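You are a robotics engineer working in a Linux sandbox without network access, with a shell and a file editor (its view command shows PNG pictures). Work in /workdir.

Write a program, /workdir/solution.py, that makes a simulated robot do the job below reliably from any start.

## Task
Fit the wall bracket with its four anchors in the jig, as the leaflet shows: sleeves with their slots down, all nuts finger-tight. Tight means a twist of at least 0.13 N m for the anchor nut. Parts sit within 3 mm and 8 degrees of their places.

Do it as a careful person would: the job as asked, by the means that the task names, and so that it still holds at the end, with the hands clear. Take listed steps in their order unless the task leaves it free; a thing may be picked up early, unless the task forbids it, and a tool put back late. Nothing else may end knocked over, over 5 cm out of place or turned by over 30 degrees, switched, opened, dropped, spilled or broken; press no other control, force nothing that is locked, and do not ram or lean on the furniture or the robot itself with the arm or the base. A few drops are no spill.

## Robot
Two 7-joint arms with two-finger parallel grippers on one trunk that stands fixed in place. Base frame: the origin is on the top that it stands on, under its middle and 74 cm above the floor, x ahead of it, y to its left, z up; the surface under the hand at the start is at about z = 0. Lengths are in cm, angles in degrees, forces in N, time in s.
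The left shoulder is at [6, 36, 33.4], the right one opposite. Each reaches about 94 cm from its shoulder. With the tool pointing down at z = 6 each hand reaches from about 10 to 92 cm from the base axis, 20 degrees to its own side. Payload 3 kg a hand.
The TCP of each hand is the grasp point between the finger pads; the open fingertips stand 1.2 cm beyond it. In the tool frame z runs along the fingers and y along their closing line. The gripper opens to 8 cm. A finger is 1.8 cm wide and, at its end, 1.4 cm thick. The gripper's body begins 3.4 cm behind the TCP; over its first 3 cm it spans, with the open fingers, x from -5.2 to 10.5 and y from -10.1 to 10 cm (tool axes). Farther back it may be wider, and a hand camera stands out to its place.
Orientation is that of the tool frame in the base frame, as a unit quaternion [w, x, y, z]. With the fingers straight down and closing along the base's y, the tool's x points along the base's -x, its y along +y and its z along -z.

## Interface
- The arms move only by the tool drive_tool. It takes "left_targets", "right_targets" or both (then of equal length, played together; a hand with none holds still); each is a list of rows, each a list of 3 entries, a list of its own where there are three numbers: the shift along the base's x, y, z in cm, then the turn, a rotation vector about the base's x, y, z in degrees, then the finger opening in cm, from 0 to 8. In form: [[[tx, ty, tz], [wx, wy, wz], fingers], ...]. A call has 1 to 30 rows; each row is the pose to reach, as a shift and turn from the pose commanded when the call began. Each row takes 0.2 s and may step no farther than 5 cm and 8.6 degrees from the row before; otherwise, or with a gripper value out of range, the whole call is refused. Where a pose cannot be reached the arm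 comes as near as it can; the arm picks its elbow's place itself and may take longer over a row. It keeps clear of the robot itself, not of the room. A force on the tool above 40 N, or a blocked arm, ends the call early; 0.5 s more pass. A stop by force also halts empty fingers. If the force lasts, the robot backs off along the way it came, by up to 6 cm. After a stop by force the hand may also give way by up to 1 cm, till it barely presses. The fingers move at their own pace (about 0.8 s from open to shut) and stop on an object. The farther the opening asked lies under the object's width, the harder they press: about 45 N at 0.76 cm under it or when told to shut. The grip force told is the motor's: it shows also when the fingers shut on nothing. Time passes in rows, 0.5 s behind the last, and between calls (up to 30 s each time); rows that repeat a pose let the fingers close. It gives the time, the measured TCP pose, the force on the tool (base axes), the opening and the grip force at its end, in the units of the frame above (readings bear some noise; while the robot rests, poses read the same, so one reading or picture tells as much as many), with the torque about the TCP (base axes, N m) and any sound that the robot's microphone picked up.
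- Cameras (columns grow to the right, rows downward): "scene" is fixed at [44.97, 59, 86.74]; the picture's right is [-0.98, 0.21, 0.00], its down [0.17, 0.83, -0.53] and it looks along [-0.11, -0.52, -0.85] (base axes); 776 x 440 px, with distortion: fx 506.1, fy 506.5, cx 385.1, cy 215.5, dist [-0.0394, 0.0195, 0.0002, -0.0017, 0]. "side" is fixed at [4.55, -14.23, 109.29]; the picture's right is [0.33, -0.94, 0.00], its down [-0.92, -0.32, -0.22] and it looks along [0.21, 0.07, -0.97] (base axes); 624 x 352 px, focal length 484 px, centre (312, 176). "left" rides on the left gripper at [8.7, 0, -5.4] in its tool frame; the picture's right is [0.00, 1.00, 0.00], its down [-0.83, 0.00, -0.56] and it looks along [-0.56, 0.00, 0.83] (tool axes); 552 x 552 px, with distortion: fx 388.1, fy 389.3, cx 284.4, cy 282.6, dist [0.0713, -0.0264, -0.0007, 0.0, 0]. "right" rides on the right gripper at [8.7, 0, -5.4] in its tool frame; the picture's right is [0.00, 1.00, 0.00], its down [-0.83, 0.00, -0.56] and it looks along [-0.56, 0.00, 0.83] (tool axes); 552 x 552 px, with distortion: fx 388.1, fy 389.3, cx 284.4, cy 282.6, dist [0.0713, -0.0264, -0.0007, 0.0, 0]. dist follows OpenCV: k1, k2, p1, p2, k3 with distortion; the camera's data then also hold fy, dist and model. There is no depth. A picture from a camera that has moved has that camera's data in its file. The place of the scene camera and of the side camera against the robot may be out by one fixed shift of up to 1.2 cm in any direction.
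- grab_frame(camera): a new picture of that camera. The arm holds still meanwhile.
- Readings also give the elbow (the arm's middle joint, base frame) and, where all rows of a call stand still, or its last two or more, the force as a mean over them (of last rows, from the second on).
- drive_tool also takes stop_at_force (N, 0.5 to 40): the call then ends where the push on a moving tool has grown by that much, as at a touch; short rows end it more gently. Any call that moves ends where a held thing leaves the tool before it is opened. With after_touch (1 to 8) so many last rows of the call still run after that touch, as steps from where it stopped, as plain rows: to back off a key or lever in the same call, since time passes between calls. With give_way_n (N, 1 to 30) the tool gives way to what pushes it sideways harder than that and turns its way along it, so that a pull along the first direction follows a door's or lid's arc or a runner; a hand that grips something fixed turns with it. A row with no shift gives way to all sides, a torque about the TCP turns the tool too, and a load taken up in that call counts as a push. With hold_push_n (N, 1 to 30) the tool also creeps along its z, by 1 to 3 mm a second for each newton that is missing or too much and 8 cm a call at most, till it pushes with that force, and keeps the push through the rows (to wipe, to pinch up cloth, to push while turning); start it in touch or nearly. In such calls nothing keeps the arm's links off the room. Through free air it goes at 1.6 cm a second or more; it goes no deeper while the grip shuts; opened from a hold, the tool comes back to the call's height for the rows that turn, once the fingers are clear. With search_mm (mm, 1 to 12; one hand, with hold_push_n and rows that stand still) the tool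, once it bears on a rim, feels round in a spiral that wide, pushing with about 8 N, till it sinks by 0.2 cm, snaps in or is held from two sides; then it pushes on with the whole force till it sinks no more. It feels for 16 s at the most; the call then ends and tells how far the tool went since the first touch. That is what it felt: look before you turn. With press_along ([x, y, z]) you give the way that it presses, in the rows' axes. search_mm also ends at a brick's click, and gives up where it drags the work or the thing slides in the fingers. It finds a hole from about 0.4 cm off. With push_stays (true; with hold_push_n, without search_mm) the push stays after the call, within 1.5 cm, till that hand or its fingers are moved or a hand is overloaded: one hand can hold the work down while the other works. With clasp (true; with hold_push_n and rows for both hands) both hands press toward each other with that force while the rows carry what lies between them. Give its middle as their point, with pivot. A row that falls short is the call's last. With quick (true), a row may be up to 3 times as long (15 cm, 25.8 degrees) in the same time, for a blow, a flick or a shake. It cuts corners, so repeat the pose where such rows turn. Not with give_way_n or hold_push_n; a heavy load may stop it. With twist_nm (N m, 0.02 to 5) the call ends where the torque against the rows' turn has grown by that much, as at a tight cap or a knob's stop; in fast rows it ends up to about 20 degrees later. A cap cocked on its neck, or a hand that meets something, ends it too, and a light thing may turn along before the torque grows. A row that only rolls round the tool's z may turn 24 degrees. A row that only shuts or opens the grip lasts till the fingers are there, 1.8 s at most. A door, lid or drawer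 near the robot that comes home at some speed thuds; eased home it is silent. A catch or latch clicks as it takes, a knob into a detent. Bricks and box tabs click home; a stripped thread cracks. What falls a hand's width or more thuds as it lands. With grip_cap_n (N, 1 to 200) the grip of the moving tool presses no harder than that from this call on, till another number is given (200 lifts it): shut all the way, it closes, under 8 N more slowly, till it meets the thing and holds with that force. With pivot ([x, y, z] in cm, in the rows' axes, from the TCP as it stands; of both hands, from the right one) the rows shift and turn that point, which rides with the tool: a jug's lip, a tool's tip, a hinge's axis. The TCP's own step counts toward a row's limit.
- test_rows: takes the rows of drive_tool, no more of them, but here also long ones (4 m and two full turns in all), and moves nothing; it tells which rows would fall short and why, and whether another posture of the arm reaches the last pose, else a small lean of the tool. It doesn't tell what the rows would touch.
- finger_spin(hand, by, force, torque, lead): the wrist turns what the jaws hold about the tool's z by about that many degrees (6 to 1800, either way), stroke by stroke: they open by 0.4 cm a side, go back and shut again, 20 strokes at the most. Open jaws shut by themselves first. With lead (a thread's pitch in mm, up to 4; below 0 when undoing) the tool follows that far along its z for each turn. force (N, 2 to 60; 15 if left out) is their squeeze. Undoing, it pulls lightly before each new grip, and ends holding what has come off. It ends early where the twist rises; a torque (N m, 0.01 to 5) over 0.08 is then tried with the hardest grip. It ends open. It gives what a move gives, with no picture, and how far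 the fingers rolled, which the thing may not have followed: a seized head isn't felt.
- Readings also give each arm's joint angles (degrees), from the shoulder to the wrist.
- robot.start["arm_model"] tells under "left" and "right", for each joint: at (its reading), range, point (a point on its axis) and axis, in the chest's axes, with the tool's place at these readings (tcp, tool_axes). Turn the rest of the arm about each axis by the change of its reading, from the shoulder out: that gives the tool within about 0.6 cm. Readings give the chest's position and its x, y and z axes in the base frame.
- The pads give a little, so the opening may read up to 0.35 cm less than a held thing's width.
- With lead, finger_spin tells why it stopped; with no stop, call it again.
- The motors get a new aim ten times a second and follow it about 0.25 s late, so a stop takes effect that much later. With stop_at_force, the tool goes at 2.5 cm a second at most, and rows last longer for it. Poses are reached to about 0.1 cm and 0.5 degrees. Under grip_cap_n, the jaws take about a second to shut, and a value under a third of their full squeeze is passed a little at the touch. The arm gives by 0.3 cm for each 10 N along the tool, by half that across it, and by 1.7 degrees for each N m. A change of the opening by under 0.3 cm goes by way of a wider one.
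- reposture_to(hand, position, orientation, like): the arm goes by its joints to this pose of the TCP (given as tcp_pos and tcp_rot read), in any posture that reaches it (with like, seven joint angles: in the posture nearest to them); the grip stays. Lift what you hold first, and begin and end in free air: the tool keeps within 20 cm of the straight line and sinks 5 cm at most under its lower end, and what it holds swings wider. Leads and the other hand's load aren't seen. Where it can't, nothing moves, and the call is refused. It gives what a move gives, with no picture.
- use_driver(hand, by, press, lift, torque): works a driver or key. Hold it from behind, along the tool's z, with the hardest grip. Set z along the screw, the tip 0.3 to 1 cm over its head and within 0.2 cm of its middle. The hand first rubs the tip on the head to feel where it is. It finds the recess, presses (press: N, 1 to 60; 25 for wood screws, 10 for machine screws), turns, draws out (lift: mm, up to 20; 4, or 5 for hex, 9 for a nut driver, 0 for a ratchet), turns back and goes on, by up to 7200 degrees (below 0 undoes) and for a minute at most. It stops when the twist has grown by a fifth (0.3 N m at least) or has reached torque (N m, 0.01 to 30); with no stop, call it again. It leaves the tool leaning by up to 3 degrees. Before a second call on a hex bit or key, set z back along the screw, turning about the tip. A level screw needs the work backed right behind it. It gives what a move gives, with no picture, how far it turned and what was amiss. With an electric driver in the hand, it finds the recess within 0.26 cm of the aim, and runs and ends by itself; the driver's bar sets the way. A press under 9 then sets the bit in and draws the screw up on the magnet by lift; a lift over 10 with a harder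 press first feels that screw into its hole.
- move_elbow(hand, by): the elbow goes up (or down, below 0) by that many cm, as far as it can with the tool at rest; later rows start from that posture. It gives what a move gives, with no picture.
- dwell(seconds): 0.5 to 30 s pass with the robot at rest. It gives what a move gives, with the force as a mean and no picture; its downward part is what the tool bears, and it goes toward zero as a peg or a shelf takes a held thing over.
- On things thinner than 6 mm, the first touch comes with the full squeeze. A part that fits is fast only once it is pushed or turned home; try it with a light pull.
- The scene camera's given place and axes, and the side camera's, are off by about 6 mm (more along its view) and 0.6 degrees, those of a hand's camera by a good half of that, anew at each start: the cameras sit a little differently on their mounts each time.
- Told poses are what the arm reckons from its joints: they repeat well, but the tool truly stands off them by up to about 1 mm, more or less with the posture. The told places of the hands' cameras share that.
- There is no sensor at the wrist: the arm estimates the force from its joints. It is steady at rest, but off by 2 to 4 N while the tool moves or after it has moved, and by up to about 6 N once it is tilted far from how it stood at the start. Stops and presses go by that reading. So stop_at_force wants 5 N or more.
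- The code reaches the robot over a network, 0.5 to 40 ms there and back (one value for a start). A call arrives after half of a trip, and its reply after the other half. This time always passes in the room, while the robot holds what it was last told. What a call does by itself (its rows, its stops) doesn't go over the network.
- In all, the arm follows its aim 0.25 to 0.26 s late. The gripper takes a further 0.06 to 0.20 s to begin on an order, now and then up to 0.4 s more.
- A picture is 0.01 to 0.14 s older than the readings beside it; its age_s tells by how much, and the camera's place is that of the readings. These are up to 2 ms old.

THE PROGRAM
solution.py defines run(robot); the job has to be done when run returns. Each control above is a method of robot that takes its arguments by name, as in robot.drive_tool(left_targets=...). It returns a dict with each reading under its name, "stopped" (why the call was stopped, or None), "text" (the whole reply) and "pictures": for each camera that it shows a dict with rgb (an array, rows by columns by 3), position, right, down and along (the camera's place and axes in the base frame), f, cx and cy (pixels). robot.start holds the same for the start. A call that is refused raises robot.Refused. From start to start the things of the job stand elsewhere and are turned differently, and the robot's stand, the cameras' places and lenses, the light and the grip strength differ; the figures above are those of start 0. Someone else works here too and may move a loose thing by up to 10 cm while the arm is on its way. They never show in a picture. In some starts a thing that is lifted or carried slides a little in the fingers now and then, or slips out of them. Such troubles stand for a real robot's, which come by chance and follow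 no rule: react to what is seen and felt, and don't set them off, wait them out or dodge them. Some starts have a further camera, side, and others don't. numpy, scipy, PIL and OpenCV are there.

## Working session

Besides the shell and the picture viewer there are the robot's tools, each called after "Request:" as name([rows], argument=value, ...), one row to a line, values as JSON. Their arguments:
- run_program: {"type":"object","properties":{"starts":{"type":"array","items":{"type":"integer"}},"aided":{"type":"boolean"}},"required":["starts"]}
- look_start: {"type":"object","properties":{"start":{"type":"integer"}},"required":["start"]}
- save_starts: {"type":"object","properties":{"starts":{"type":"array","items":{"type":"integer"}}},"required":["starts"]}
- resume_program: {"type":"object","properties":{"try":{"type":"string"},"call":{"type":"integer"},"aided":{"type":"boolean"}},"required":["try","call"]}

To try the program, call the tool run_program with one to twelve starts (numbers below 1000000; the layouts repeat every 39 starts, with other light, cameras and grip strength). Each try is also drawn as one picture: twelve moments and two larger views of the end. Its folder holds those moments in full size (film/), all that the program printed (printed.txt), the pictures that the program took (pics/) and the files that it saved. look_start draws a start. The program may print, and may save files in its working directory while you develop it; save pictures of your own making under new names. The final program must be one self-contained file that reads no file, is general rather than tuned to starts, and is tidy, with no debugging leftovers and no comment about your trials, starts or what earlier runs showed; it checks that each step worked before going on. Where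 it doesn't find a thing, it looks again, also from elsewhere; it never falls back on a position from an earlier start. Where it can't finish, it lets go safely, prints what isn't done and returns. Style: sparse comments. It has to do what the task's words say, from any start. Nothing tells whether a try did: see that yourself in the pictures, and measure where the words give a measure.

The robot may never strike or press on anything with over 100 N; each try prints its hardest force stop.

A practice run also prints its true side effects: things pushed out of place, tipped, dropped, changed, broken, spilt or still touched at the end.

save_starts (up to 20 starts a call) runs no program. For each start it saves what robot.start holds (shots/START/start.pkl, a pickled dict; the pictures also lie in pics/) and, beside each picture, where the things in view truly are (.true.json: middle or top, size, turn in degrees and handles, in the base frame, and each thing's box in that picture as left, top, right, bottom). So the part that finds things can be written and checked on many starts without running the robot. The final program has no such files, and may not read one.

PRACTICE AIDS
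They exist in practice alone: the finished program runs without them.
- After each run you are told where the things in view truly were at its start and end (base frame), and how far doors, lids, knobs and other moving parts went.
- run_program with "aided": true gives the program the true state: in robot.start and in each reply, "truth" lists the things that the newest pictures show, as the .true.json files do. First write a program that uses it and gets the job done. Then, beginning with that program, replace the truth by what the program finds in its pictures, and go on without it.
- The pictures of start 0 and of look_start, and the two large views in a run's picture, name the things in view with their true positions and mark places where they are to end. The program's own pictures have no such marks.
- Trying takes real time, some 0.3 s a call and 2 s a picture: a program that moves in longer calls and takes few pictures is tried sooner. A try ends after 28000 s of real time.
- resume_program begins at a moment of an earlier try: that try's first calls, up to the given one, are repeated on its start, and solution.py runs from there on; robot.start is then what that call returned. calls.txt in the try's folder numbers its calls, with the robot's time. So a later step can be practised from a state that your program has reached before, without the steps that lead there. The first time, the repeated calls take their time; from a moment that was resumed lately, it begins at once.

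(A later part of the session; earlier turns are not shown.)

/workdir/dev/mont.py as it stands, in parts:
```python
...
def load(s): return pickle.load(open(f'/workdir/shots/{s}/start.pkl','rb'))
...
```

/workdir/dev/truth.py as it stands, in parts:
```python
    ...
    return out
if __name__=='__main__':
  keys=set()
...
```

```bash
cd /workdir; ls runs/003_start0 runs/003_start0/*/; cut -c1-260 runs/003_start0/printed.txt | head -100; cat runs/003_start0/calls.txt | head
```

```text
runs/003_start0:
calls.txt
film
film.png
pics
printed.txt
snap_001_left.pkl
snap_002_left.pkl
snap_003_left.pkl
snap_004_left.pkl
snap_005_left.pkl
snap_006_left.pkl
snap_007_left.pkl
snap_008_right.pkl
snap_009_right.pkl
snap_010_right.pkl
snap_011_right.pkl
snap_012_right.pkl
snap_013_right.pkl
solution.py

runs/003_start0/film/:
00_0s.png
01_5s.png
02_5s.png
03_11s.png
04_16s.png
05_22s.png
06_22s.png
07_27s.png
08_33s.png
09_39s.png
10_39s.png
11_42s.png

runs/003_start0/pics/:
000_left.json
000_left.png
000_right.json
000_right.png
000_scene.json
000_scene.png
000_side.json
000_side.png
003_left.json
003_left.png
006_left.json
006_left.png
008_left.json
008_left.png
010_left.json
010_left.png
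014_left.json
014_left.png
018_left.json
018_left.png
022_left.json
022_left.png
027_right.json
027_right.png
029_right.json
029_right.png
033_right.json
033_right.png
035_right.json
035_right.png
037_right.json
037_right.png
041_right.json
041_right.png
['Refused', 'start']
go left [40.  0. 32.] g8.0 err [-0.01 -0.01  0.04] [-0.11 -0.23  0.  ] F [2.9, 1.0, 0.8] gap 8.0 0.1 t 1.6 dt 1.4 stop None
clock: 1.6
left_tcp_pos: [39.99, -0.01, 32.04]
left_tcp_rot: [0.002, 0.0, 1.0, -0.001]
left_ft_force: [2.9, 1.0, 0.8]
left_wrist_torque: [-0.09, 0.1, 0.15]
left_finger_gap: 8.0
left_grasp_force: 0.1
left_joint angles: [35.9, -8.4, 10.5, 130.0, 1.7, 58.1, 45.4]
left_elbow: [7.89, 32.81, 65.8]
right_tcp_pos: [42.79, -53.54, 35.15]
right_tcp_rot: [0.0, 0.0, 1.0, 0.0]
right_ft_force: [-0.4, 0.7, 0.2]
right_wrist_torque: [-0.05, 0.1, -0.03]
right_finger_gap: 8.0
right_grasp_force: 0.0
right_joint angles: [-25.3, -25.4, -0.2, 141.7, -0.1, 63.7, -25.4]
right_elbow: [0.49, -33.41, 65.5]
left joints allow a turn about the tool's z of: [250.0, -70.0]
chest position: [0.01, 0.0, 33.39]
chest axes: [[1.0, 0.0001, 0.0], [-0.0001, 1.0, 0.0], [0.0, 0.0, 1.0]]
dict_keys(['stopped', 'text', 'clock', 'left_tcp_pos', 'left_tcp_rot', 'left_ft_force', 'left_wrist_torque', 'left_finger_gap', 'left_grasp_force', 'left_joint angles', 'left_elbow', 'right_tcp_pos', 'right_tcp_rot', 'right_ft_force', 'right_wrist_torque', 'ri
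go left [29.42 -6.   23.96] g8.0 err [-0.02 -0.03  0.01] [ 0.15 -0.19  0.21] F [1.9, -0.3, -0.2] gap 8.0 0.1 t 3.3 dt 1.7 stop None
snap 1 left  dt 1.4
clock: 3.3
left_tcp_pos: [29.4, -6.03, 23.97]
left_tcp_rot: [-0.172, -0.002, 0.985, 0.001]
left_ft_force: [1.9, -0.3, -0.2]
left_mean force: [1.06, -0.25, -1.37]
left_wrist_torque: [-0.15, 0.14, -0.02]
left_finger_gap: 8.0
left_grasp_force: 0.1
left_joint angles: [40.7, 1.7, 15.0, 129.7, 18.0, 61.3, 45.4]
left_elbow: [11.4, 28.61, 64.8]
right_tcp_pos: [42.79, -53.55, 35.15]
right_tcp_rot: [0.0, 0.0, 1.0, 0.0]
right_ft_force: [-1.1, 0.8, 0.3]
right_mean force: [-0.97, 0.87, 0.19]
right_wrist_torque: [-0.05, -0.01, -0.01]
right_finger_gap: 8.0
right_grasp_force: 0.1
right_joint angles: [-25.3, -25.4, -0.2, 141.7, -0.1, 63.7, -25.4]
right_elbow: [0.49, -33.41, 65.5]
left joints allow a turn about the tool's z of: [250.0, -70.0]
chest position: [0.01, 0.0, 33.39]
chest axes: [[1.0, 0.0, 0.0], [0.0, 1.0, 0.0], [0.0, 0.0, 1.0]]
dict_keys(['stopped', 'text', 'clock', 'left_tcp_pos', 'left_tcp_rot', 'left_ft_force', 'left_mean force', 'left_wrist_torque', 'left_finger_gap', 'left_grasp_force', 'left_joint angles', 'left_elbow', 'right_tcp_pos', 'right_tcp_rot', 'right_ft_force', 'right
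go left [35.14 -3.   11.64] g8.0 err [-0.    0.05  0.04] [0.   0.14 0.  ] F [1.0, -0.7, 0.5] gap 8.0 0.1 t 5.1 dt 1.4 stop None
snap 2 left  dt 1.7
go left [28.43 -3.   12.12] g8.0 err [-0.02 -0.01  0.02] [0.11 0.23 0.23] F [2.8, 0.3, -0.9] gap 8.0 0.0 t 7.1 dt 1.8 stop None
snap 3 left  dt 1.3
go left [30.68 -3.    8.82] g8.0 err [ 0.01 -0.04  0.03] [0.11 0.23 0.23] F [0.8, 1.0, -0.3] gap 8.0 0.1 t 8.3 dt 1.0 stop None
snap 4 left  dt 1.2
go left [35.  0. 25.] g8.0 err [-0.04  0.01  0.04] [ 0.06  0.1  -0.1 ] F [0.9, -0.3, 0.6] gap 8.0 0.0 t 10.5 dt 2.3 stop None
go left [30.28 -1.75 10.47] g8.0 err [-0.02 -0.05  0.  ] [0.21 0.14 0.1 ] F [1.8, -0.6, -1.5] gap 8.0 0.0 t 12.3 dt 2.8 stop None
snap 5 left  dt 1.3
go left [33.  0. 25.] g8.0 err [-0.01  0.04 -0.03] [ 0.01  0.16 -0.23] F [1.9, 0.3, -0.1] gap 8.0 0.0 t 14.1 dt 1.2 stop None
go left [18.82 17.65 25.51] g8.0 err [ 0.03  0.02 -0.03] [ 0.03  0.14 -0.01] F [1.3, -0.3, 0.7] gap 8.0 0.1 t 16.3 dt 1.6 stop None
snap 6 left  dt 1.9
go left [45. 25. 30.] g8.0 err [-0.01 -0.01 -0.03] [-0.23  0.11  0.23] F [1.7, 0.1, -1.1] gap 8.0 0.1 t 19.7 dt 2.6 stop None
go left [46.42 22.6  11.64] g8.0 err [-0.05  0.03 -0.  ] [-0.23 -0.11  0.  ] F [0.9, -0.5, 0.8] gap 8.0 0.1 t 21.6 dt 1.7 stop None
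snap 7 left  dt 1.7
go left [45. 25. 30.] g8.0 err [-0.01  0.01 -0.01] [-0.34 -0.11 -0.11] F [1.0, -0.8, -1.5] gap 8.0 0.1 t 23.2 dt 1.0 stop None
go right [ 42. -30.  30.] g8.0 err [-0.03  0.07 -0.02] [-0.23  0.   -0.11] F [-1.1, 0.9, 0.1] gap 8.0 0.0 t 25.2 dt 1.3 stop None
go right [ 47.54 -35.7   13.64] g8.0 err [ 0.03 -0.01 -0.02] [ 0.29 -0.11  0.15] F [-1.4, 0.1, 1.2] gap 8.0 0.2 t 27.1 dt 1.3 stop None
snap 8 right  dt 1.7
go right [ 40.83 -35.7   12.12] g8.0 err [ 0.   -0.02 -0.04] [-0.23  0.    0.11] F [0.7, 0.6, -0.1] gap 8.0 0.0 t 29.1 dt 1.5 stop None
snap 9 right  dt 1.2
go right [ 35. -20.  25.] g8.0 err [ 0.01 -0.03 -0.01] [-0.34 -0.11  0.11] F [0.0, 0.0, 0.8] gap 8.0 0.1 t 30.9 dt 1.8 stop None
go right [ 28.12 -21.    10.64] g8.0 err [-0.04 -0.04 -0.01] [-0.23  0.    0.11] F [0.5, 0.9, 0.2] gap 8.0 0.0 t 32.9 dt 1.9 stop None
snap 10 right  dt 1.8
go right [ 36.95 -18.2    7.49] g8.0 err [ 0.02 -0.05 -0.02] [-0.23  0.    0.11] F [-1.6, 1.9, 1.2] gap 8.0 0.1 t 34.5 dt 1.2 stop None
snap 11 right  dt 1.2
go right [ 36.95 -18.2    7.49] g0 err [ 0.01 -0.05 -0.03] [-0.23  0.    0.11] F [-1.5, 1.6, 0.9] gap 0.0 33.6 t 36.9 dt 1.6 stop None
snap 12 right  dt 1.3
go right [ 35. -10.  25.] g8 err [ 0.   -0.05 -0.05] [ 0.23  0.11 -0.23] F [0.3, 0.2, -0.6] gap 7.98 0.1 t 38.5 dt 1.2 stop None
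go right [18.    7.61 20.25] g8 err [-0.04  0.02  0.04] [ 0.08 -0.08 -0.16] F [0.0, 0.1, 0.9] gap 7.98 0.1 t 41.9 dt 2.7 stop None
snap 13 right  dt 1.3
{'stopped': None, 'text': 'right hand would fall short: row 1 (row 1: the arm would meet the other arm; short by 47.0 cm and 0.0 degrees; no clear posture reaches the last pose from here)', 'right hand would fall short': 'row 1 (row 1: the arm would meet the o
1 1.6 s drive_tool
2 3.3 s drive_tool
3 3.4 s grab_frame
4 5.1 s drive_tool
5 5.2 s grab_frame
6 7.1 s drive_tool
7 7.2 s grab_frame
8 8.3 s drive_tool
9 8.4 s grab_frame
10 10.5 s drive_tool
```

View /workdir/runs/003_start0/film.png

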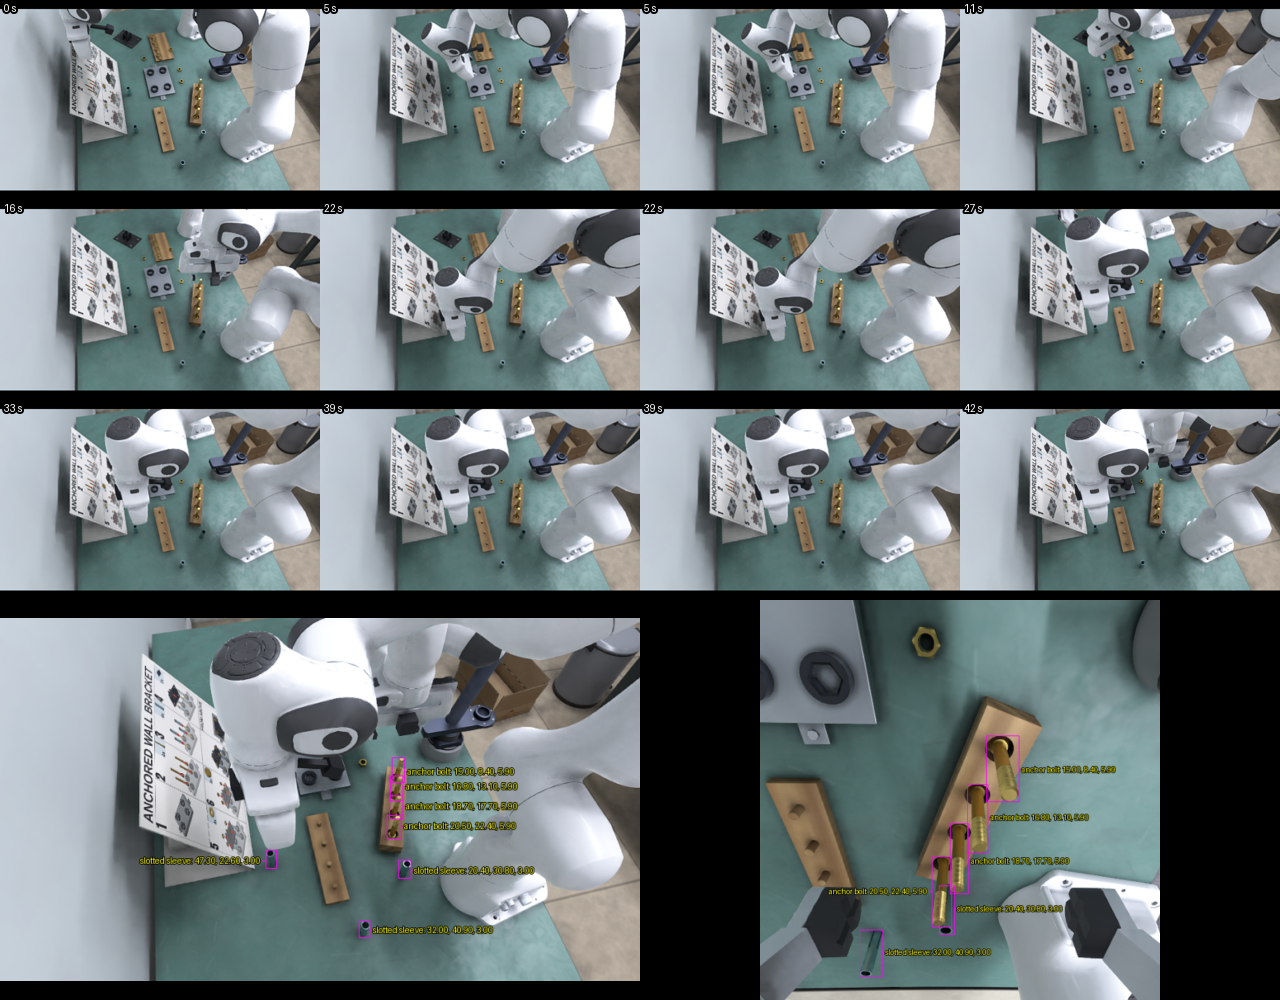

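```bash
cd /workdir; cat > dev/sheet.py <<'EOF'
import sys,cv2,numpy as np,glob,pickle
def sheet(ims,out,cols=3,scale=1.0,labels=None):
    h=max(i.shape[0] for i in ims); w=max(i.shape[1] for i in ims)
    L=[]
    for k,i in enumerate(ims):
        c=np.zeros((h,w,3),np.uint8); c[:i.shape[0],:i.shape[1]]=i if i.ndim==3 else i[...,None]
        c=cv2.resize(c,None,fx=scale,fy=scale,interpolation=cv2.INTER_CUBIC if scale>1 else cv2.INTER_AREA)
        if labels: cv2.putText(c,str(labels[k]),(3,14),0,0.5,(255,255,0),1)
        L.append(c)
    while len(L)%cols: L.append(L[0]*0)
    cv2.imwrite(out,np.vstack([np.hstack(L[i:i+cols]) for i in range(0,len(L),cols)])[:,:,::-1])
def rd(f): return pickle.load(open(f,'rb'))['rgb'] if f.endswith('pkl') else cv2.imread(f)[:,:,::-1]
if __name__=='__main__':
    fs=sys.argv[4:]
    sheet([rd(f) for f in fs],sys.argv[1],int(sys.argv[2]),float(sys.argv[3]),[f.split('/')[-1] for f in fs])
EOF
R=runs/003_start0; python3 dev/sheet.py /tmp/a.png 3 1 $R/snap_00[1-6]*; python3 dev/sheet.py /tmp/b.png 3 1 $R/snap_00[7-9]* $R/snap_01[0-2]*; head -c 3000 $R/printed.txt | grep dict_keys; grep dict_keys $R/printed.txt | head -1 | tail -c 300
```

```text
dict_keys(['stopped', 'text', 'clock', 'left_tcp_pos', 'left_tcp_rot', 'left_ft_force', 'left_wrist_torque', 'left_finger_gap', 'left_grasp_force', 'left_joint angles', 'left_elbow', 'right_tcp_pos', 'right_tcp_rot', 'right_ft_force', 'right_wrist_torque', 'right_finger_gap', 'right_grasp_force', 'right_joint angles', 'right_elbow', "left joints allow a turn about the tool's z of", 'chest position', 'chest axes', 'truth', 'pictures']) dict_keys([])
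dict_keys(['stopped', 'text', 'clock', 'left_tcp_pos', 'left_tcp_rot', 'left_ft_force', 'left_mean force', 'left_wrist_torque', 'left_finger_gap', 'left_grasp_force', 'left_joint angles', 'left_elbow', 'right_tcp_pos', 'right_tcp_rot', 'right_ft_force', 'right_mean force', 'right_wrist_torque', 'right_finger_gap', 'right_grasp_force', 'right_joint angles', 'right_elbow', "left joints allow a turn about the tool's z of", 'chest position', 'chest axes', 'truth', 'pictures'])
_joint angles', 'left_elbow', 'right_tcp_pos', 'right_tcp_rot', 'right_ft_force', 'right_wrist_torque', 'right_finger_gap', 'right_grasp_force', 'right_joint angles', 'right_elbow', "left joints allow a turn about the tool's z of", 'chest position', 'chest axes', 'truth', 'pictures']) dict_keys([])
```

View /tmp/a.png

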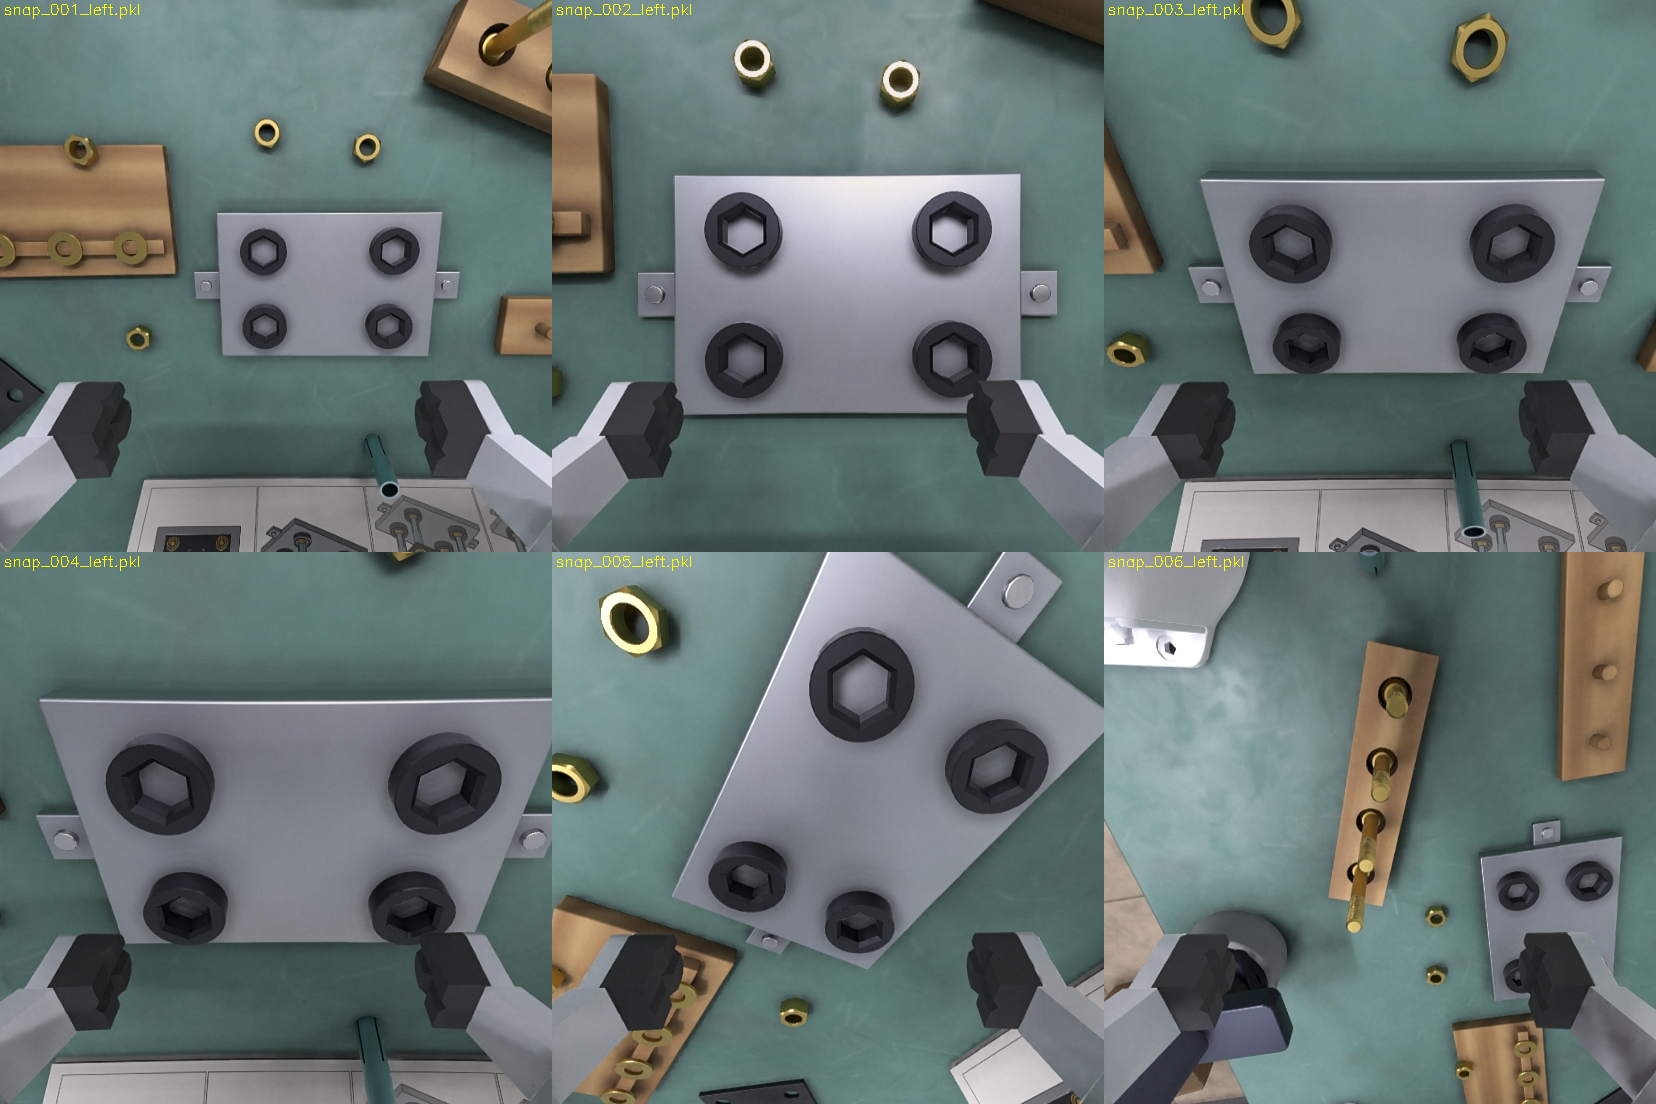

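View /tmp/b.png

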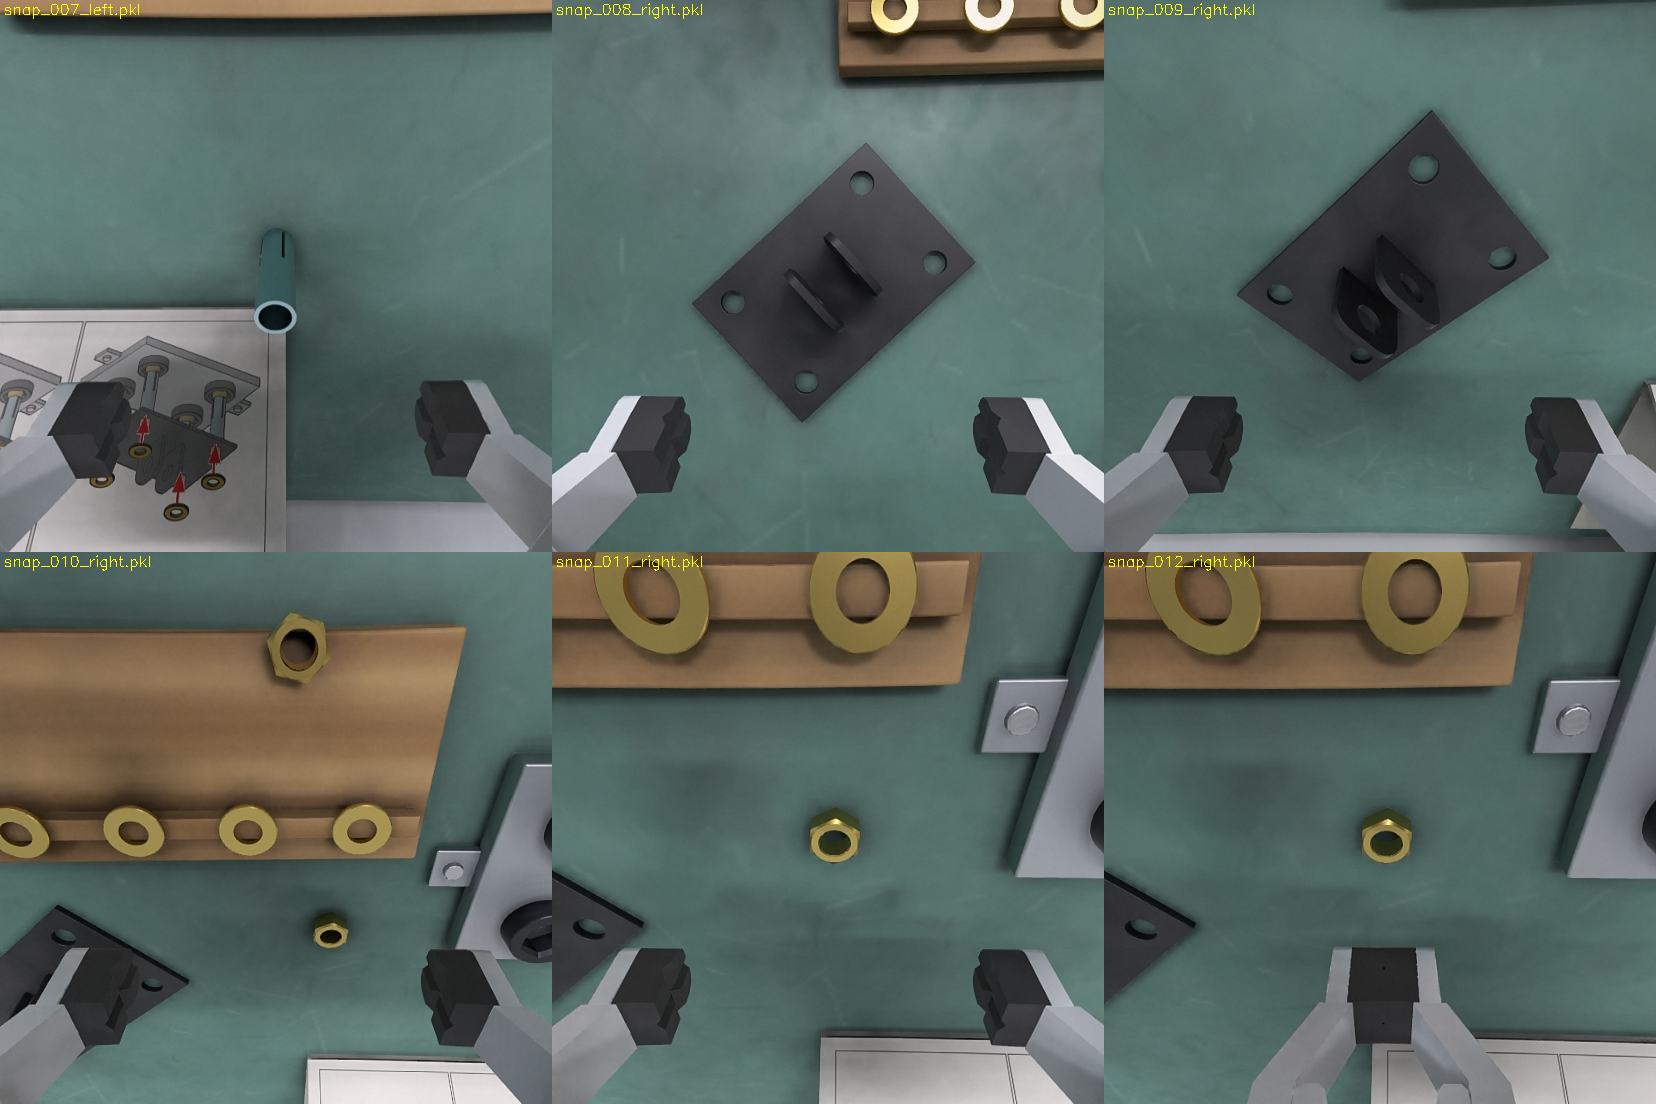

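```bash
cd /workdir; python3 - <<'EOF'
import sys; sys.path.insert(0,'dev')
from sheet import *
R='runs/003_start0/'
def crop(f,x,y,w,h,s,g=1): 
    im=rd(R+f)[y:y+h,x:x+w]; im=(255*(im/255.)**g).astype(np.uint8)
    return cv2.resize(im,None,fx=s,fy=s,interpolation=cv2.INTER_CUBIC)
sheet([crop('snap_008_right.pkl',20,375,140,140,4,.55),crop('snap_005_left.pkl',400,360,140,140,4,.55),crop('snap_012_right.pkl',210,375,140,140,4,.55),
crop('snap_005_left.pkl',240,60,140,140,4,.55),crop('snap_006_left.pkl',220,100,140,140,4,.7),crop('snap_007_left.pkl',205,210,140,140,4,.8)],'/tmp/a.png',3)
EOF
```

```text
(no output)
```

View /tmp/a.png

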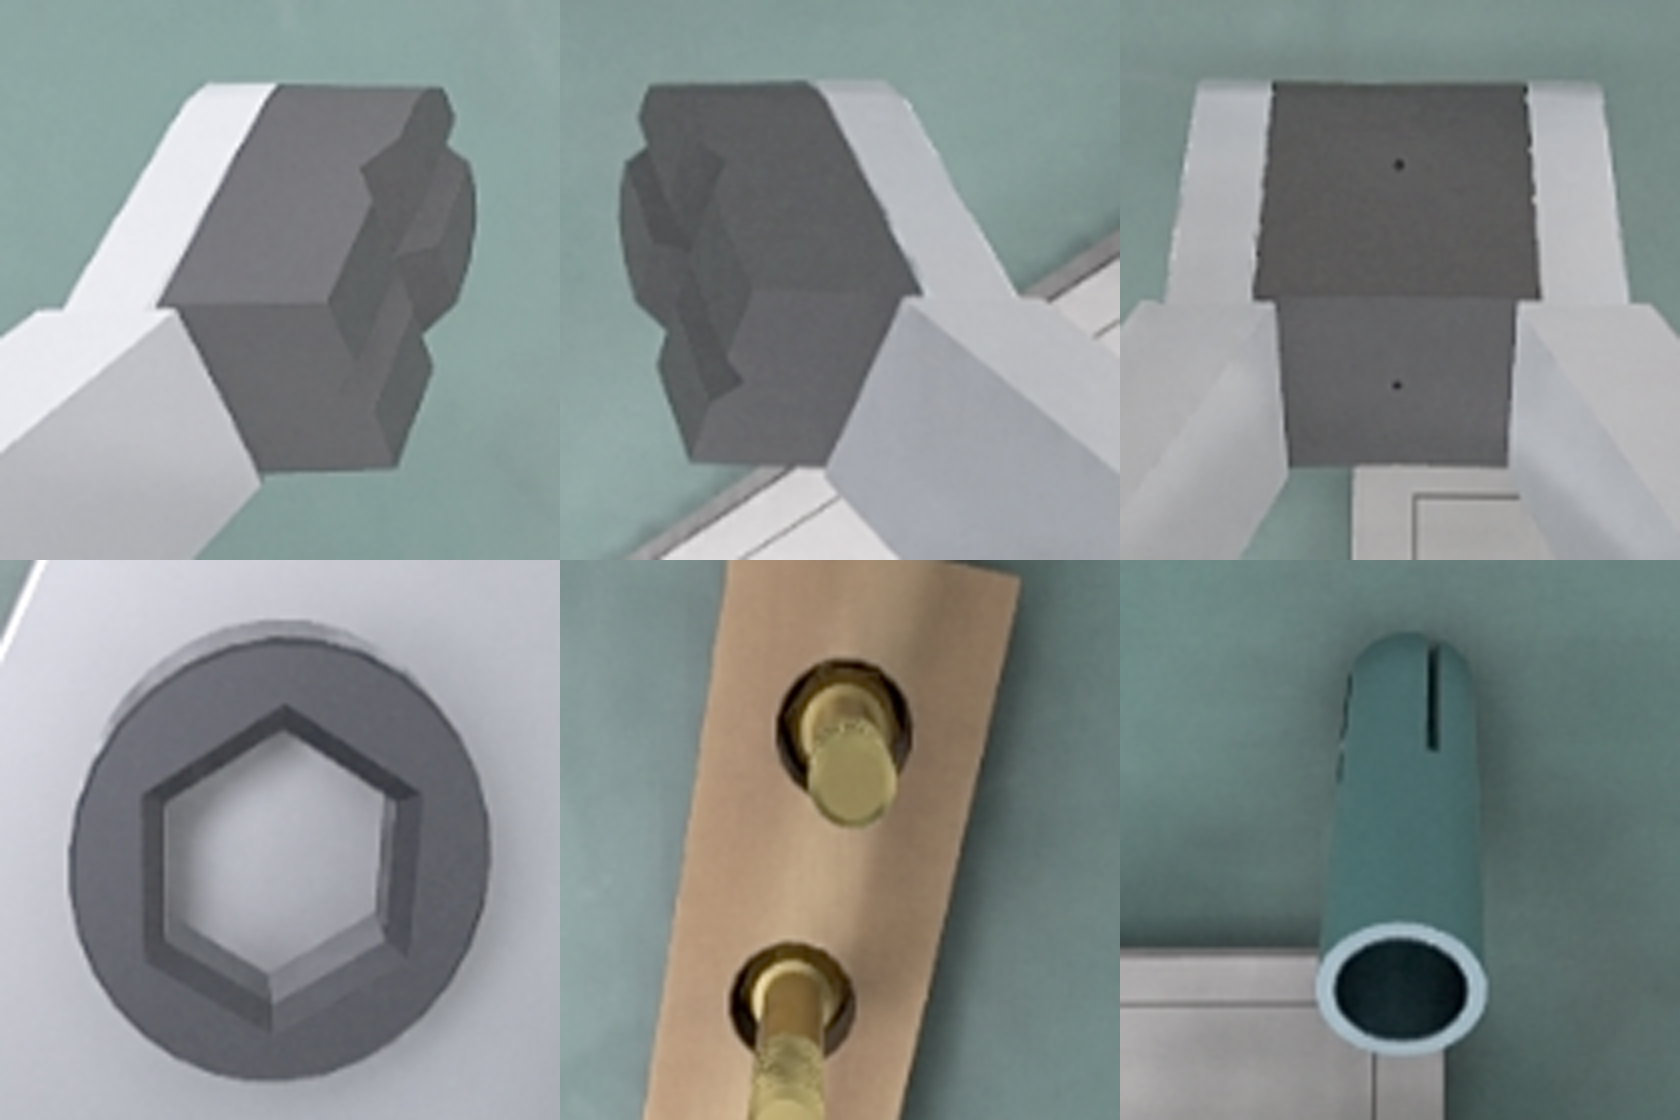

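```bash
cd /workdir; python3 - <<'EOF'
import pickle,glob,numpy as np
np.set_printoptions(precision=4,suppress=True,linewidth=200)
for f in sorted(glob.glob('runs/003_start0/snap*')):
    p=pickle.load(open(f,'rb')); t,R=p['tcp']
    print(f[-14:],R.T@(p['position']-t),R.T@p['along'],R.T@p['right'],p['age_s'])
for s in range(0,12):
    d=pickle.load(open(f'shots/{s}/start.pkl','rb'))
    for h in('left','right'):
        p=d['pictures'][h]; print(s,h,p['position']-d[h+'_tcp_pos'],p['along'],p['f'],p['fy'],p['cx'],p['cy'],p['dist'])
EOF
python3 dev/sheet.py /tmp/a.png 6 0.5 shots/{1,2,3,4,5,6,7,8,9,10,11,12}/pics/000_{left,right}.png
```

```text
p_001_left.pkl [ 8.7183  0.0843 -5.4369] [-0.5643 -0.001   0.8255] [-0.0013  1.      0.0002] 0.113
p_002_left.pkl [ 8.7249  0.09   -5.4025] [-0.5652 -0.0002  0.8249] [-0.0003  1.      0.0001] 0.109
p_003_left.pkl [ 8.6715  0.1055 -5.4352] [-0.5647 -0.0003  0.8253] [-0.0002  1.      0.0003] 0.095
p_004_left.pkl [ 8.6816  0.0956 -5.4452] [-0.5644 -0.0008  0.8256] [-0.001   1.      0.0002] 0.093
p_005_left.pkl [ 8.7776  0.0326 -5.4609] [-0.5647  0.0013  0.8254] [ 0.0001  1.     -0.0015] 0.102
p_006_left.pkl [ 8.756  -0.0624 -5.4308] [-0.5622  0.0031  0.827 ] [ 0.0011  1.     -0.0032] 0.094
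p_007_left.pkl [ 8.6591  0.0882 -5.4577] [-0.563   0.0003  0.8264] [-0.0005  1.     -0.0006] 0.11
_008_right.pkl [ 8.6092 -0.0027 -5.3947] [-0.5638 -0.0013  0.8259] [-0.0008  1.      0.001 ] 0.119
_009_right.pkl [ 8.58   -0.0244 -5.3899] [-0.5642  0.0005  0.8257] [-0.0005  1.     -0.0009] 0.105
_010_right.pkl [ 8.61   -0.0043 -5.38  ] [-0.5641  0.0006  0.8258] [-0.0007  1.     -0.0012] 0.118
_011_right.pkl [ 8.6    -0.0243 -5.3799] [-0.5634  0.0008  0.8262] [-0.     1.    -0.001] 0.104
_012_right.pkl [ 8.6    -0.0243 -5.3799] [-0.5635  0.0008  0.8261] [-0.     1.    -0.001] 0.123
_013_right.pkl [ 8.6722 -0.0821 -5.3722] [-0.5625 -0.003   0.8267] [-0.0008  1.      0.0031] 0.097
0 left [-8.67  0.09  5.47] [ 0.5636 -0.0006 -0.826 ] 388.1 389.3 284.4 282.6 [ 0.0713 -0.0264 -0.0007  0.      0.    ]
0 right [-8.59  0.    5.37] [ 0.5639 -0.0001 -0.8259] 388.1 389.3 284.4 282.6 [ 0.0713 -0.0264 -0.0007  0.      0.    ]
1 left [-8.79  0.04  5.48] [ 0.5623  0.0016 -0.8269] 388.1 389.3 284.4 282.6 [ 0.0713 -0.0264 -0.0007  0.      0.    ]
1 right [-8.64  0.08  5.4 ] [ 0.5631  0.0006 -0.8264] 388.1 389.3 284.4 282.6 [ 0.0713 -0.0264 -0.0007  0.      0.    ]
2 left [-8.75 -0.03  5.49] [ 0.5617  0.0006 -0.8273] 388.1 389.3 284.4 282.6 [ 0.0713 -0.0264 -0.0007  0.      0.    ]
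2 right [-8.62  0.06  5.37] [ 0.5638 -0.0011 -0.8259] 388.1 389.3 284.4 282.6 [ 0.0713 -0.0264 -0.0007  0.      0.    ]
3 left [-8.58 -0.05  5.48] [ 0.5636  0.0006 -0.826 ] 388.1 389.3 284.4 282.6 [ 0.0713 -0.0264 -0.0007  0.      0.    ]
3 right [-8.68 -0.03  5.32] [ 0.5638  0.0009 -0.8259] 388.1 389.3 284.4 282.6 [ 0.0713 -0.0264 -0.0007  0.      0.    ]
4 left [-8.61  0.09  5.48] [ 0.5627  0.0008 -0.8266] 388.1 389.3 284.4 282.6 [ 0.0713 -0.0264 -0.0007  0.      0.    ]
4 right [-8.59 -0.02  5.37] [ 0.5632  0.0002 -0.8263] 388.1 389.3 284.4 282.6 [ 0.0713 -0.0264 -0.0007  0.      0.    ]
5 left [-8.57 -0.02  5.47] [ 0.5605  0.001  -0.8282] 388.1 389.3 284.4 282.6 [ 0.0713 -0.0264 -0.0007  0.      0.    ]
5 right [-8.68 -0.05  5.4 ] [ 0.562   0.0009 -0.8272] 388.1 389.3 284.4 282.6 [ 0.0713 -0.0264 -0.0007  0.      0.    ]
6 left [-8.74  0.01  5.45] [ 0.5621 -0.0001 -0.8271] 388.1 389.3 284.4 282.6 [ 0.0713 -0.0264 -0.0007  0.      0.    ]
6 right [-8.63  0.04  5.38] [ 0.5624 -0.0002 -0.8268] 388.1 389.3 284.4 282.6 [ 0.0713 -0.0264 -0.0007  0.      0.    ]
7 left [-8.64  0.1   5.48] [ 0.5622 -0.0003 -0.827 ] 388.1 389.3 284.4 282.6 [ 0.0713 -0.0264 -0.0007  0.      0.    ]
7 right [-8.57 -0.02  5.38] [ 0.5624 -0.0007 -0.8269] 388.1 389.3 284.4 282.6 [ 0.0713 -0.0264 -0.0007  0.      0.    ]
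8 left [-8.7   0.08  5.49] [ 0.5618  0.     -0.8272] 388.1 389.3 284.4 282.6 [ 0.0713 -0.0264 -0.0007  0.      0.    ]
8 right [-8.57  0.04  5.42] [ 0.5615 -0.     -0.8275] 388.1 389.3 284.4 282.6 [ 0.0713 -0.0264 -0.0007  0.      0.    ]
9 left [-8.75  0.04  5.44] [ 0.5627  0.0005 -0.8267] 388.1 389.3 284.4 282.6 [ 0.0713 -0.0264 -0.0007  0.      0.    ]
9 right [-8.65  0.03  5.39] [ 0.5625  0.0009 -0.8268] 388.1 389.3 284.4 282.6 [ 0.0713 -0.0264 -0.0007  0.      0.    ]
10 left [-8.56  0.03  5.43] [ 0.5608  0.0015 -0.828 ] 388.1 389.3 284.4 282.6 [ 0.0713 -0.0264 -0.0007  0.      0.    ]
10 right [-8.65 -0.06  5.39] [ 0.5618  0.0018 -0.8273] 388.1 389.3 284.4 282.6 [ 0.0713 -0.0264 -0.0007  0.      0.    ]
11 left [-8.62  0.11  5.46] [ 0.5621  0.0001 -0.8271] 388.1 389.3 284.4 282.6 [ 0.0713 -0.0264 -0.0007  0.      0.    ]
11 right [-8.59 -0.06  5.42] [ 0.5618 -0.0002 -0.8273] 388.1 389.3 284.4 282.6 [ 0.0713 -0.0264 -0.0007  0.      0.    ]
```

View /tmp/a.png

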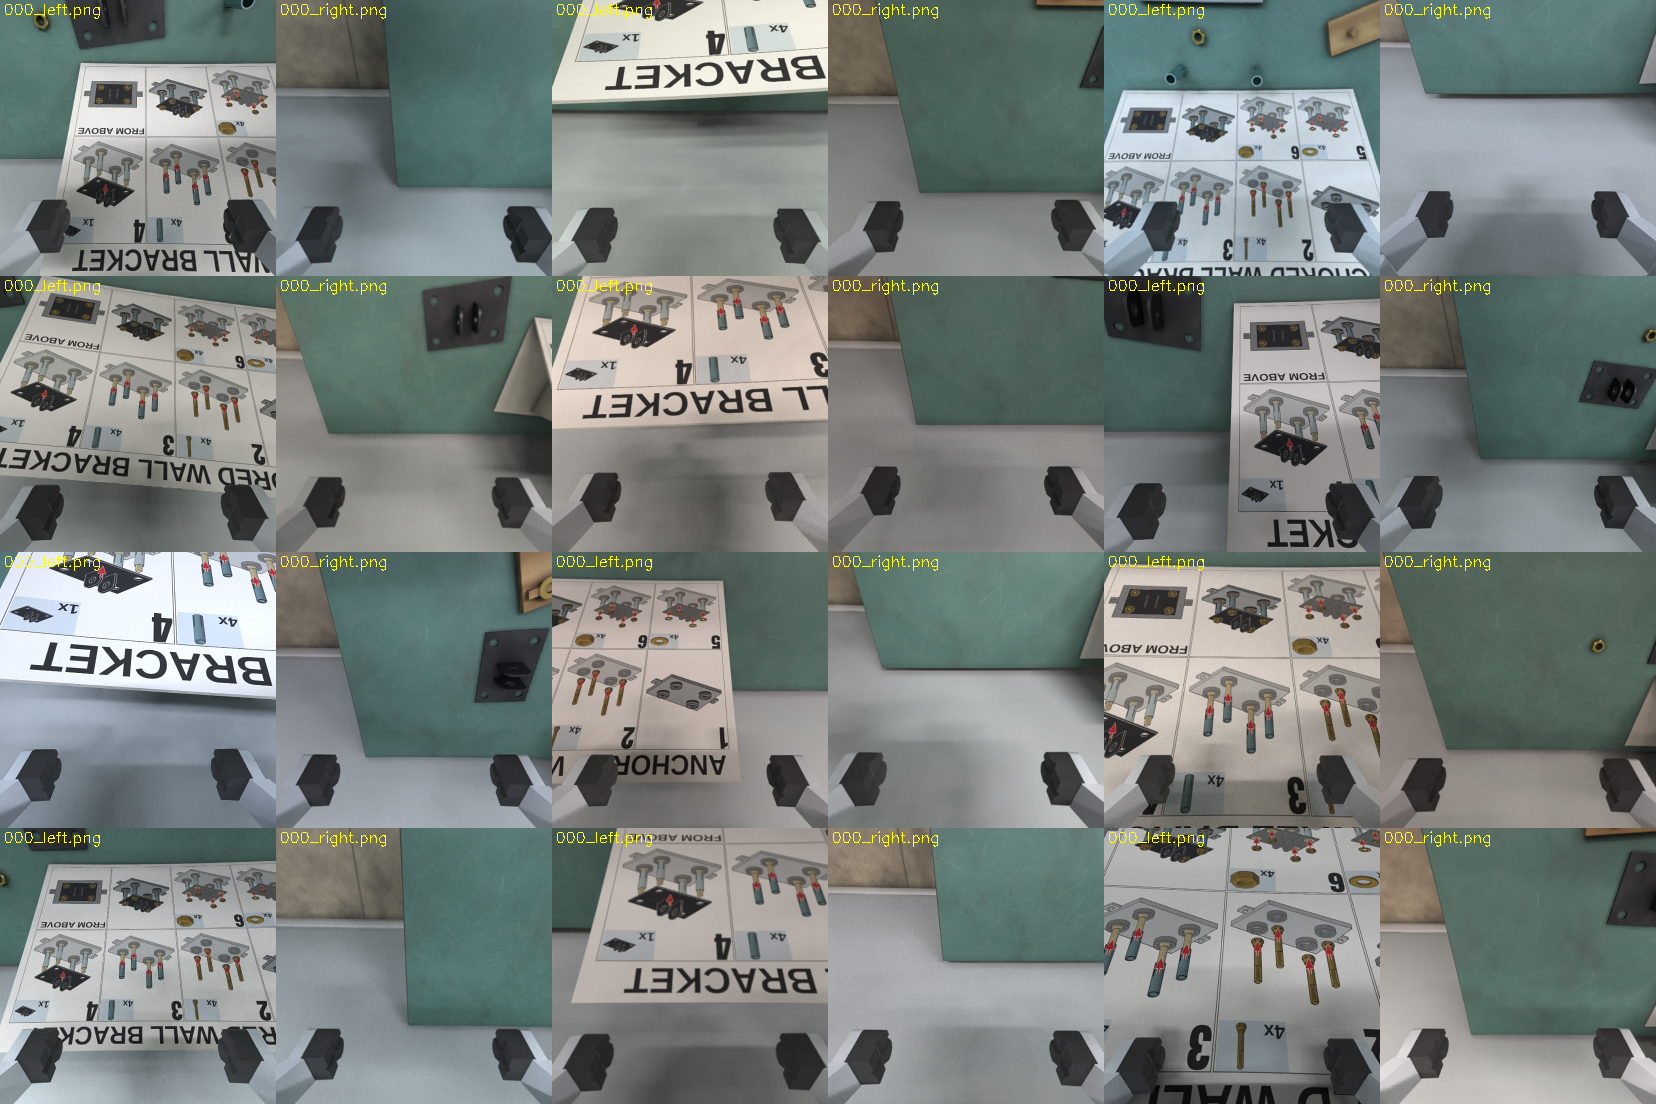

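```bash
cd /workdir; cat > dev/v0.py <<'EOF'
import pickle,glob,numpy as np,cv2,sys
from scipy.spatial.transform import Rotation as Rot
from scipy.optimize import least_squares
from scipy.ndimage import map_coordinates
sys.path.insert(0,'/workdir/dev')
from sheet import sheet
np.set_printoptions(precision=3,suppress=True,linewidth=200)
class Cam:
    def __init__(s,p,cal=np.zeros(6),usetcp=False):
        s.p=p; s.rgb=p['rgb']
        A=np.array([p['right'],p['down'],p['along']]).T; u,_,v=np.linalg.svd(A); A=u@v
        pos=np.array(p['position'],float)
        if usetcp:
            t,R=p['tcp']; pos=t+A@np.array([[0,1,0],[-.8263,0,-.5632],[-.5632,0,.8263]])@np.array([8.68,0,-5.42])
        s.pos=pos+A@cal[:3]; s.A=A@Rot.from_rotvec(cal[3:],degrees=True).as_matrix()
        s.k=np.array(p.get('dist',np.zeros(5))); s.f=np.array([p['f'],p.get('fy',p['f'])]); s.c=np.array([p['cx'],p['cy']])
    def proj(s,P):
        q=(np.asarray(P,float)-s.pos)@s.A; x=q[...,0]/q[...,2]; y=q[...,1]/q[...,2]; r=x*x+y*y; k=s.k
        g=1+k[0]*r+k[1]*r*r
        return np.stack([x*g+2*k[2]*x*y+k[3]*(r+2*x*x),y*g+k[2]*(r+2*y*y)+2*k[3]*x*y],-1)*s.f+s.c
    def ray(s,uv):
        uv=np.asarray(uv,float); K=np.array([[s.f[0],0,s.c[0]],[0,s.f[1],s.c[1]],[0,0,1]])
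        n=cv2.undistortPoints(uv.reshape(-1,1,2),K,s.k).reshape(uv.shape)
        return np.concatenate([n,np.ones(uv.shape[:-1]+(1,))],-1)@s.A.T
    def hit(s,uv,z):
        d=s.ray(uv); return s.pos+d*((z-s.pos[2])/d[...,2:])
def circ(c,r,n=48):
    a=np.arange(n)*2*np.pi/n; return np.c_[c[0]+r*np.cos(a),c[1]+r*np.sin(a),np.full(n,c[2])], np.c_[np.cos(a),np.sin(a),0*a]
def seg(a,b,nrm,n=20):
    t=np.linspace(.08,.92,n)[:,None]; return np.array(a)*(1-t)+np.array(b)*t,np.tile(nrm,(n,1)).astype(float)
def edges(cam,img,P,N,pol,w):
    uv=cam.proj(P); T=np.cross(N,[0,0,1.]); t=cam.proj(P+.01*T)-uv; t/=np.linalg.norm(t,axis=1)[:,None]
    n=np.c_[t[:,1],-t[:,0]]; n*=np.sign(((cam.proj(P+.01*N)-uv)*n).sum(1))[:,None]
    d=np.arange(-w,w+.01,.25); S=uv[:,None]+d[None,:,None]*n[:,None]
    g=map_coordinates(img,[S[...,1],S[...,0]],order=3,mode='nearest'); g=np.gradient(g,axis=1)*4
    g=np.where(pol[:,None]==0,abs(g),g*pol[:,None]); i=np.clip(g.argmax(1),1,len(d)-2); k=np.arange(len(i))
    a,b,c=g[k,i-1],g[k,i],g[k,i+1]; o=d[i]+.25*np.clip(.5*(a-c)/np.minimum(a-2*b+c,-1e-9),-1,1)
    ok=(uv>3).all(1)&(uv<548).all(1)&~((uv[:,1]>375)&((uv[:,0]<145)|(uv[:,0]>410)))&(b>2)
    return uv+o[:,None]*n,n,ok
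def load(f): return pickle.load(open(f,'rb'))
def gray(p): return cv2.GaussianBlur(p['rgb'].astype(np.float32).mean(2),(0,0),.7)
def draw(cam,P,s=3,box=None,col=(255,0,0),g=.7):
    im=cv2.resize((255*(cam.rgb/255.)**g).astype(np.uint8),None,fx=s,fy=s,interpolation=cv2.INTER_CUBIC); uv=cam.proj(P)
    for u in (uv+.5)*s-.5: cv2.circle(im,(int(round(u[0])),int(round(u[1]))),1,col,-1)
    if box:
        c=(uv.mean(0)*s).astype(int); x=np.clip(c[0]-box//2,0,im.shape[1]-box); y=np.clip(c[1]-box//2,0,im.shape[0]-box); im=im[y:y+box,x:x+box]
    return im
EOF
cat > dev/m1.py <<'EOF'
from v0 import *
ps=[load(f) for f in sorted(glob.glob('/workdir/runs/003_start0/snap_00[1-6]*'))]
c=Cam(ps[1]); print(c.hit(np.array([[123,176],[468,174],[468,412],[123,414]]),1.2), c.hit(np.array([[190,229],[402,228],[400,360],[190,360]]),2.))
def model(x,cam):
    jx,jy,yaw,a,b,zt,sa,sb,r,zr=x
    R=Rot.from_euler('z',yaw,degrees=True).as_matrix(); o=np.array([jx,jy,0]); L=[]
    for i in(-1,1):
        L.append(seg([i*a,-b,zt],[i*a,b,zt],[i,0,0])+(-1,)); L.append(seg([-a,i*b,zt],[a,i*b,zt],[0,i,0])+(-1,))
        for j in(-1,1): L.append(circ([i*sa,j*sb,zr],r)+(1,))
    P=np.vstack([l[0] for l in L])@R.T+o; N=np.vstack([l[1] for l in L])@R.T; pol=np.concatenate([np.full(len(l[0]),l[2]) for l in L])
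    vis=((cam.pos-P)*N).sum(1)<0
    # near side: silhouette is the bottom edge
    P2=P.copy(); P2[:,2]=np.where(vis,P[:,2],np.where(pol>0,zt,0))
    return P2,N,pol,vis|(pol>0)
for usetcp in(False,True):
  x=np.r_[np.zeros(6),31.6,-3,0,6,8.7,1.2,3.2,5.2,1.9,2.0]
  for w in(10,8,5,3,2,2):
    E=[]
    for p in ps:
        c=Cam(p,x[:6],usetcp); P,N,pol,v=model(x[6:],c); e,n,ok=edges(c,gray(p),P,N,pol,w); E.append((e,n,ok&v))
    def res(x):
        out=[]
        for p,(e,n,ok) in zip(ps,E):
            c=Cam(p,x[:6],usetcp); out.append(((c.proj(model(x[6:],c)[0])-e)*n).sum(1)[ok])
        return np.concatenate(out)
    x=least_squares(res,x,loss='cauchy',f_scale=max(.4,w/5)).x
  print(x,np.median(abs(res(x))))
sheet([draw(Cam(p,x[:6],True),model(x[6:],Cam(p,x[:6],True))[0],1) for p in ps],'/tmp/a.png')
EOF
cd dev; python3 m1.py
```

```text
[[ 25.637 -10.998   1.2  ]
 [ 25.557   6.363   1.2  ]
 [ 37.474   6.351   1.2  ]
 [ 37.587 -10.988   1.2  ]] [[28.381 -7.477  2.   ]
 [28.341  2.871  2.   ]
 [34.755  2.768  2.   ]
 [34.76  -7.473  2.   ]]
[ 0.302  0.301 -0.355 -0.396  0.152  0.309 32.018 -1.951 -0.114  6.102  8.858  1.278  3.185  5.169  1.831  2.323] 0.22999673866665982
[ 0.292  0.28  -0.314 -0.381  0.145  0.344 32.017 -2.053 -0.148  6.103  8.866  1.183  3.186  5.172  1.832  2.231] 0.22070600217656594
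```

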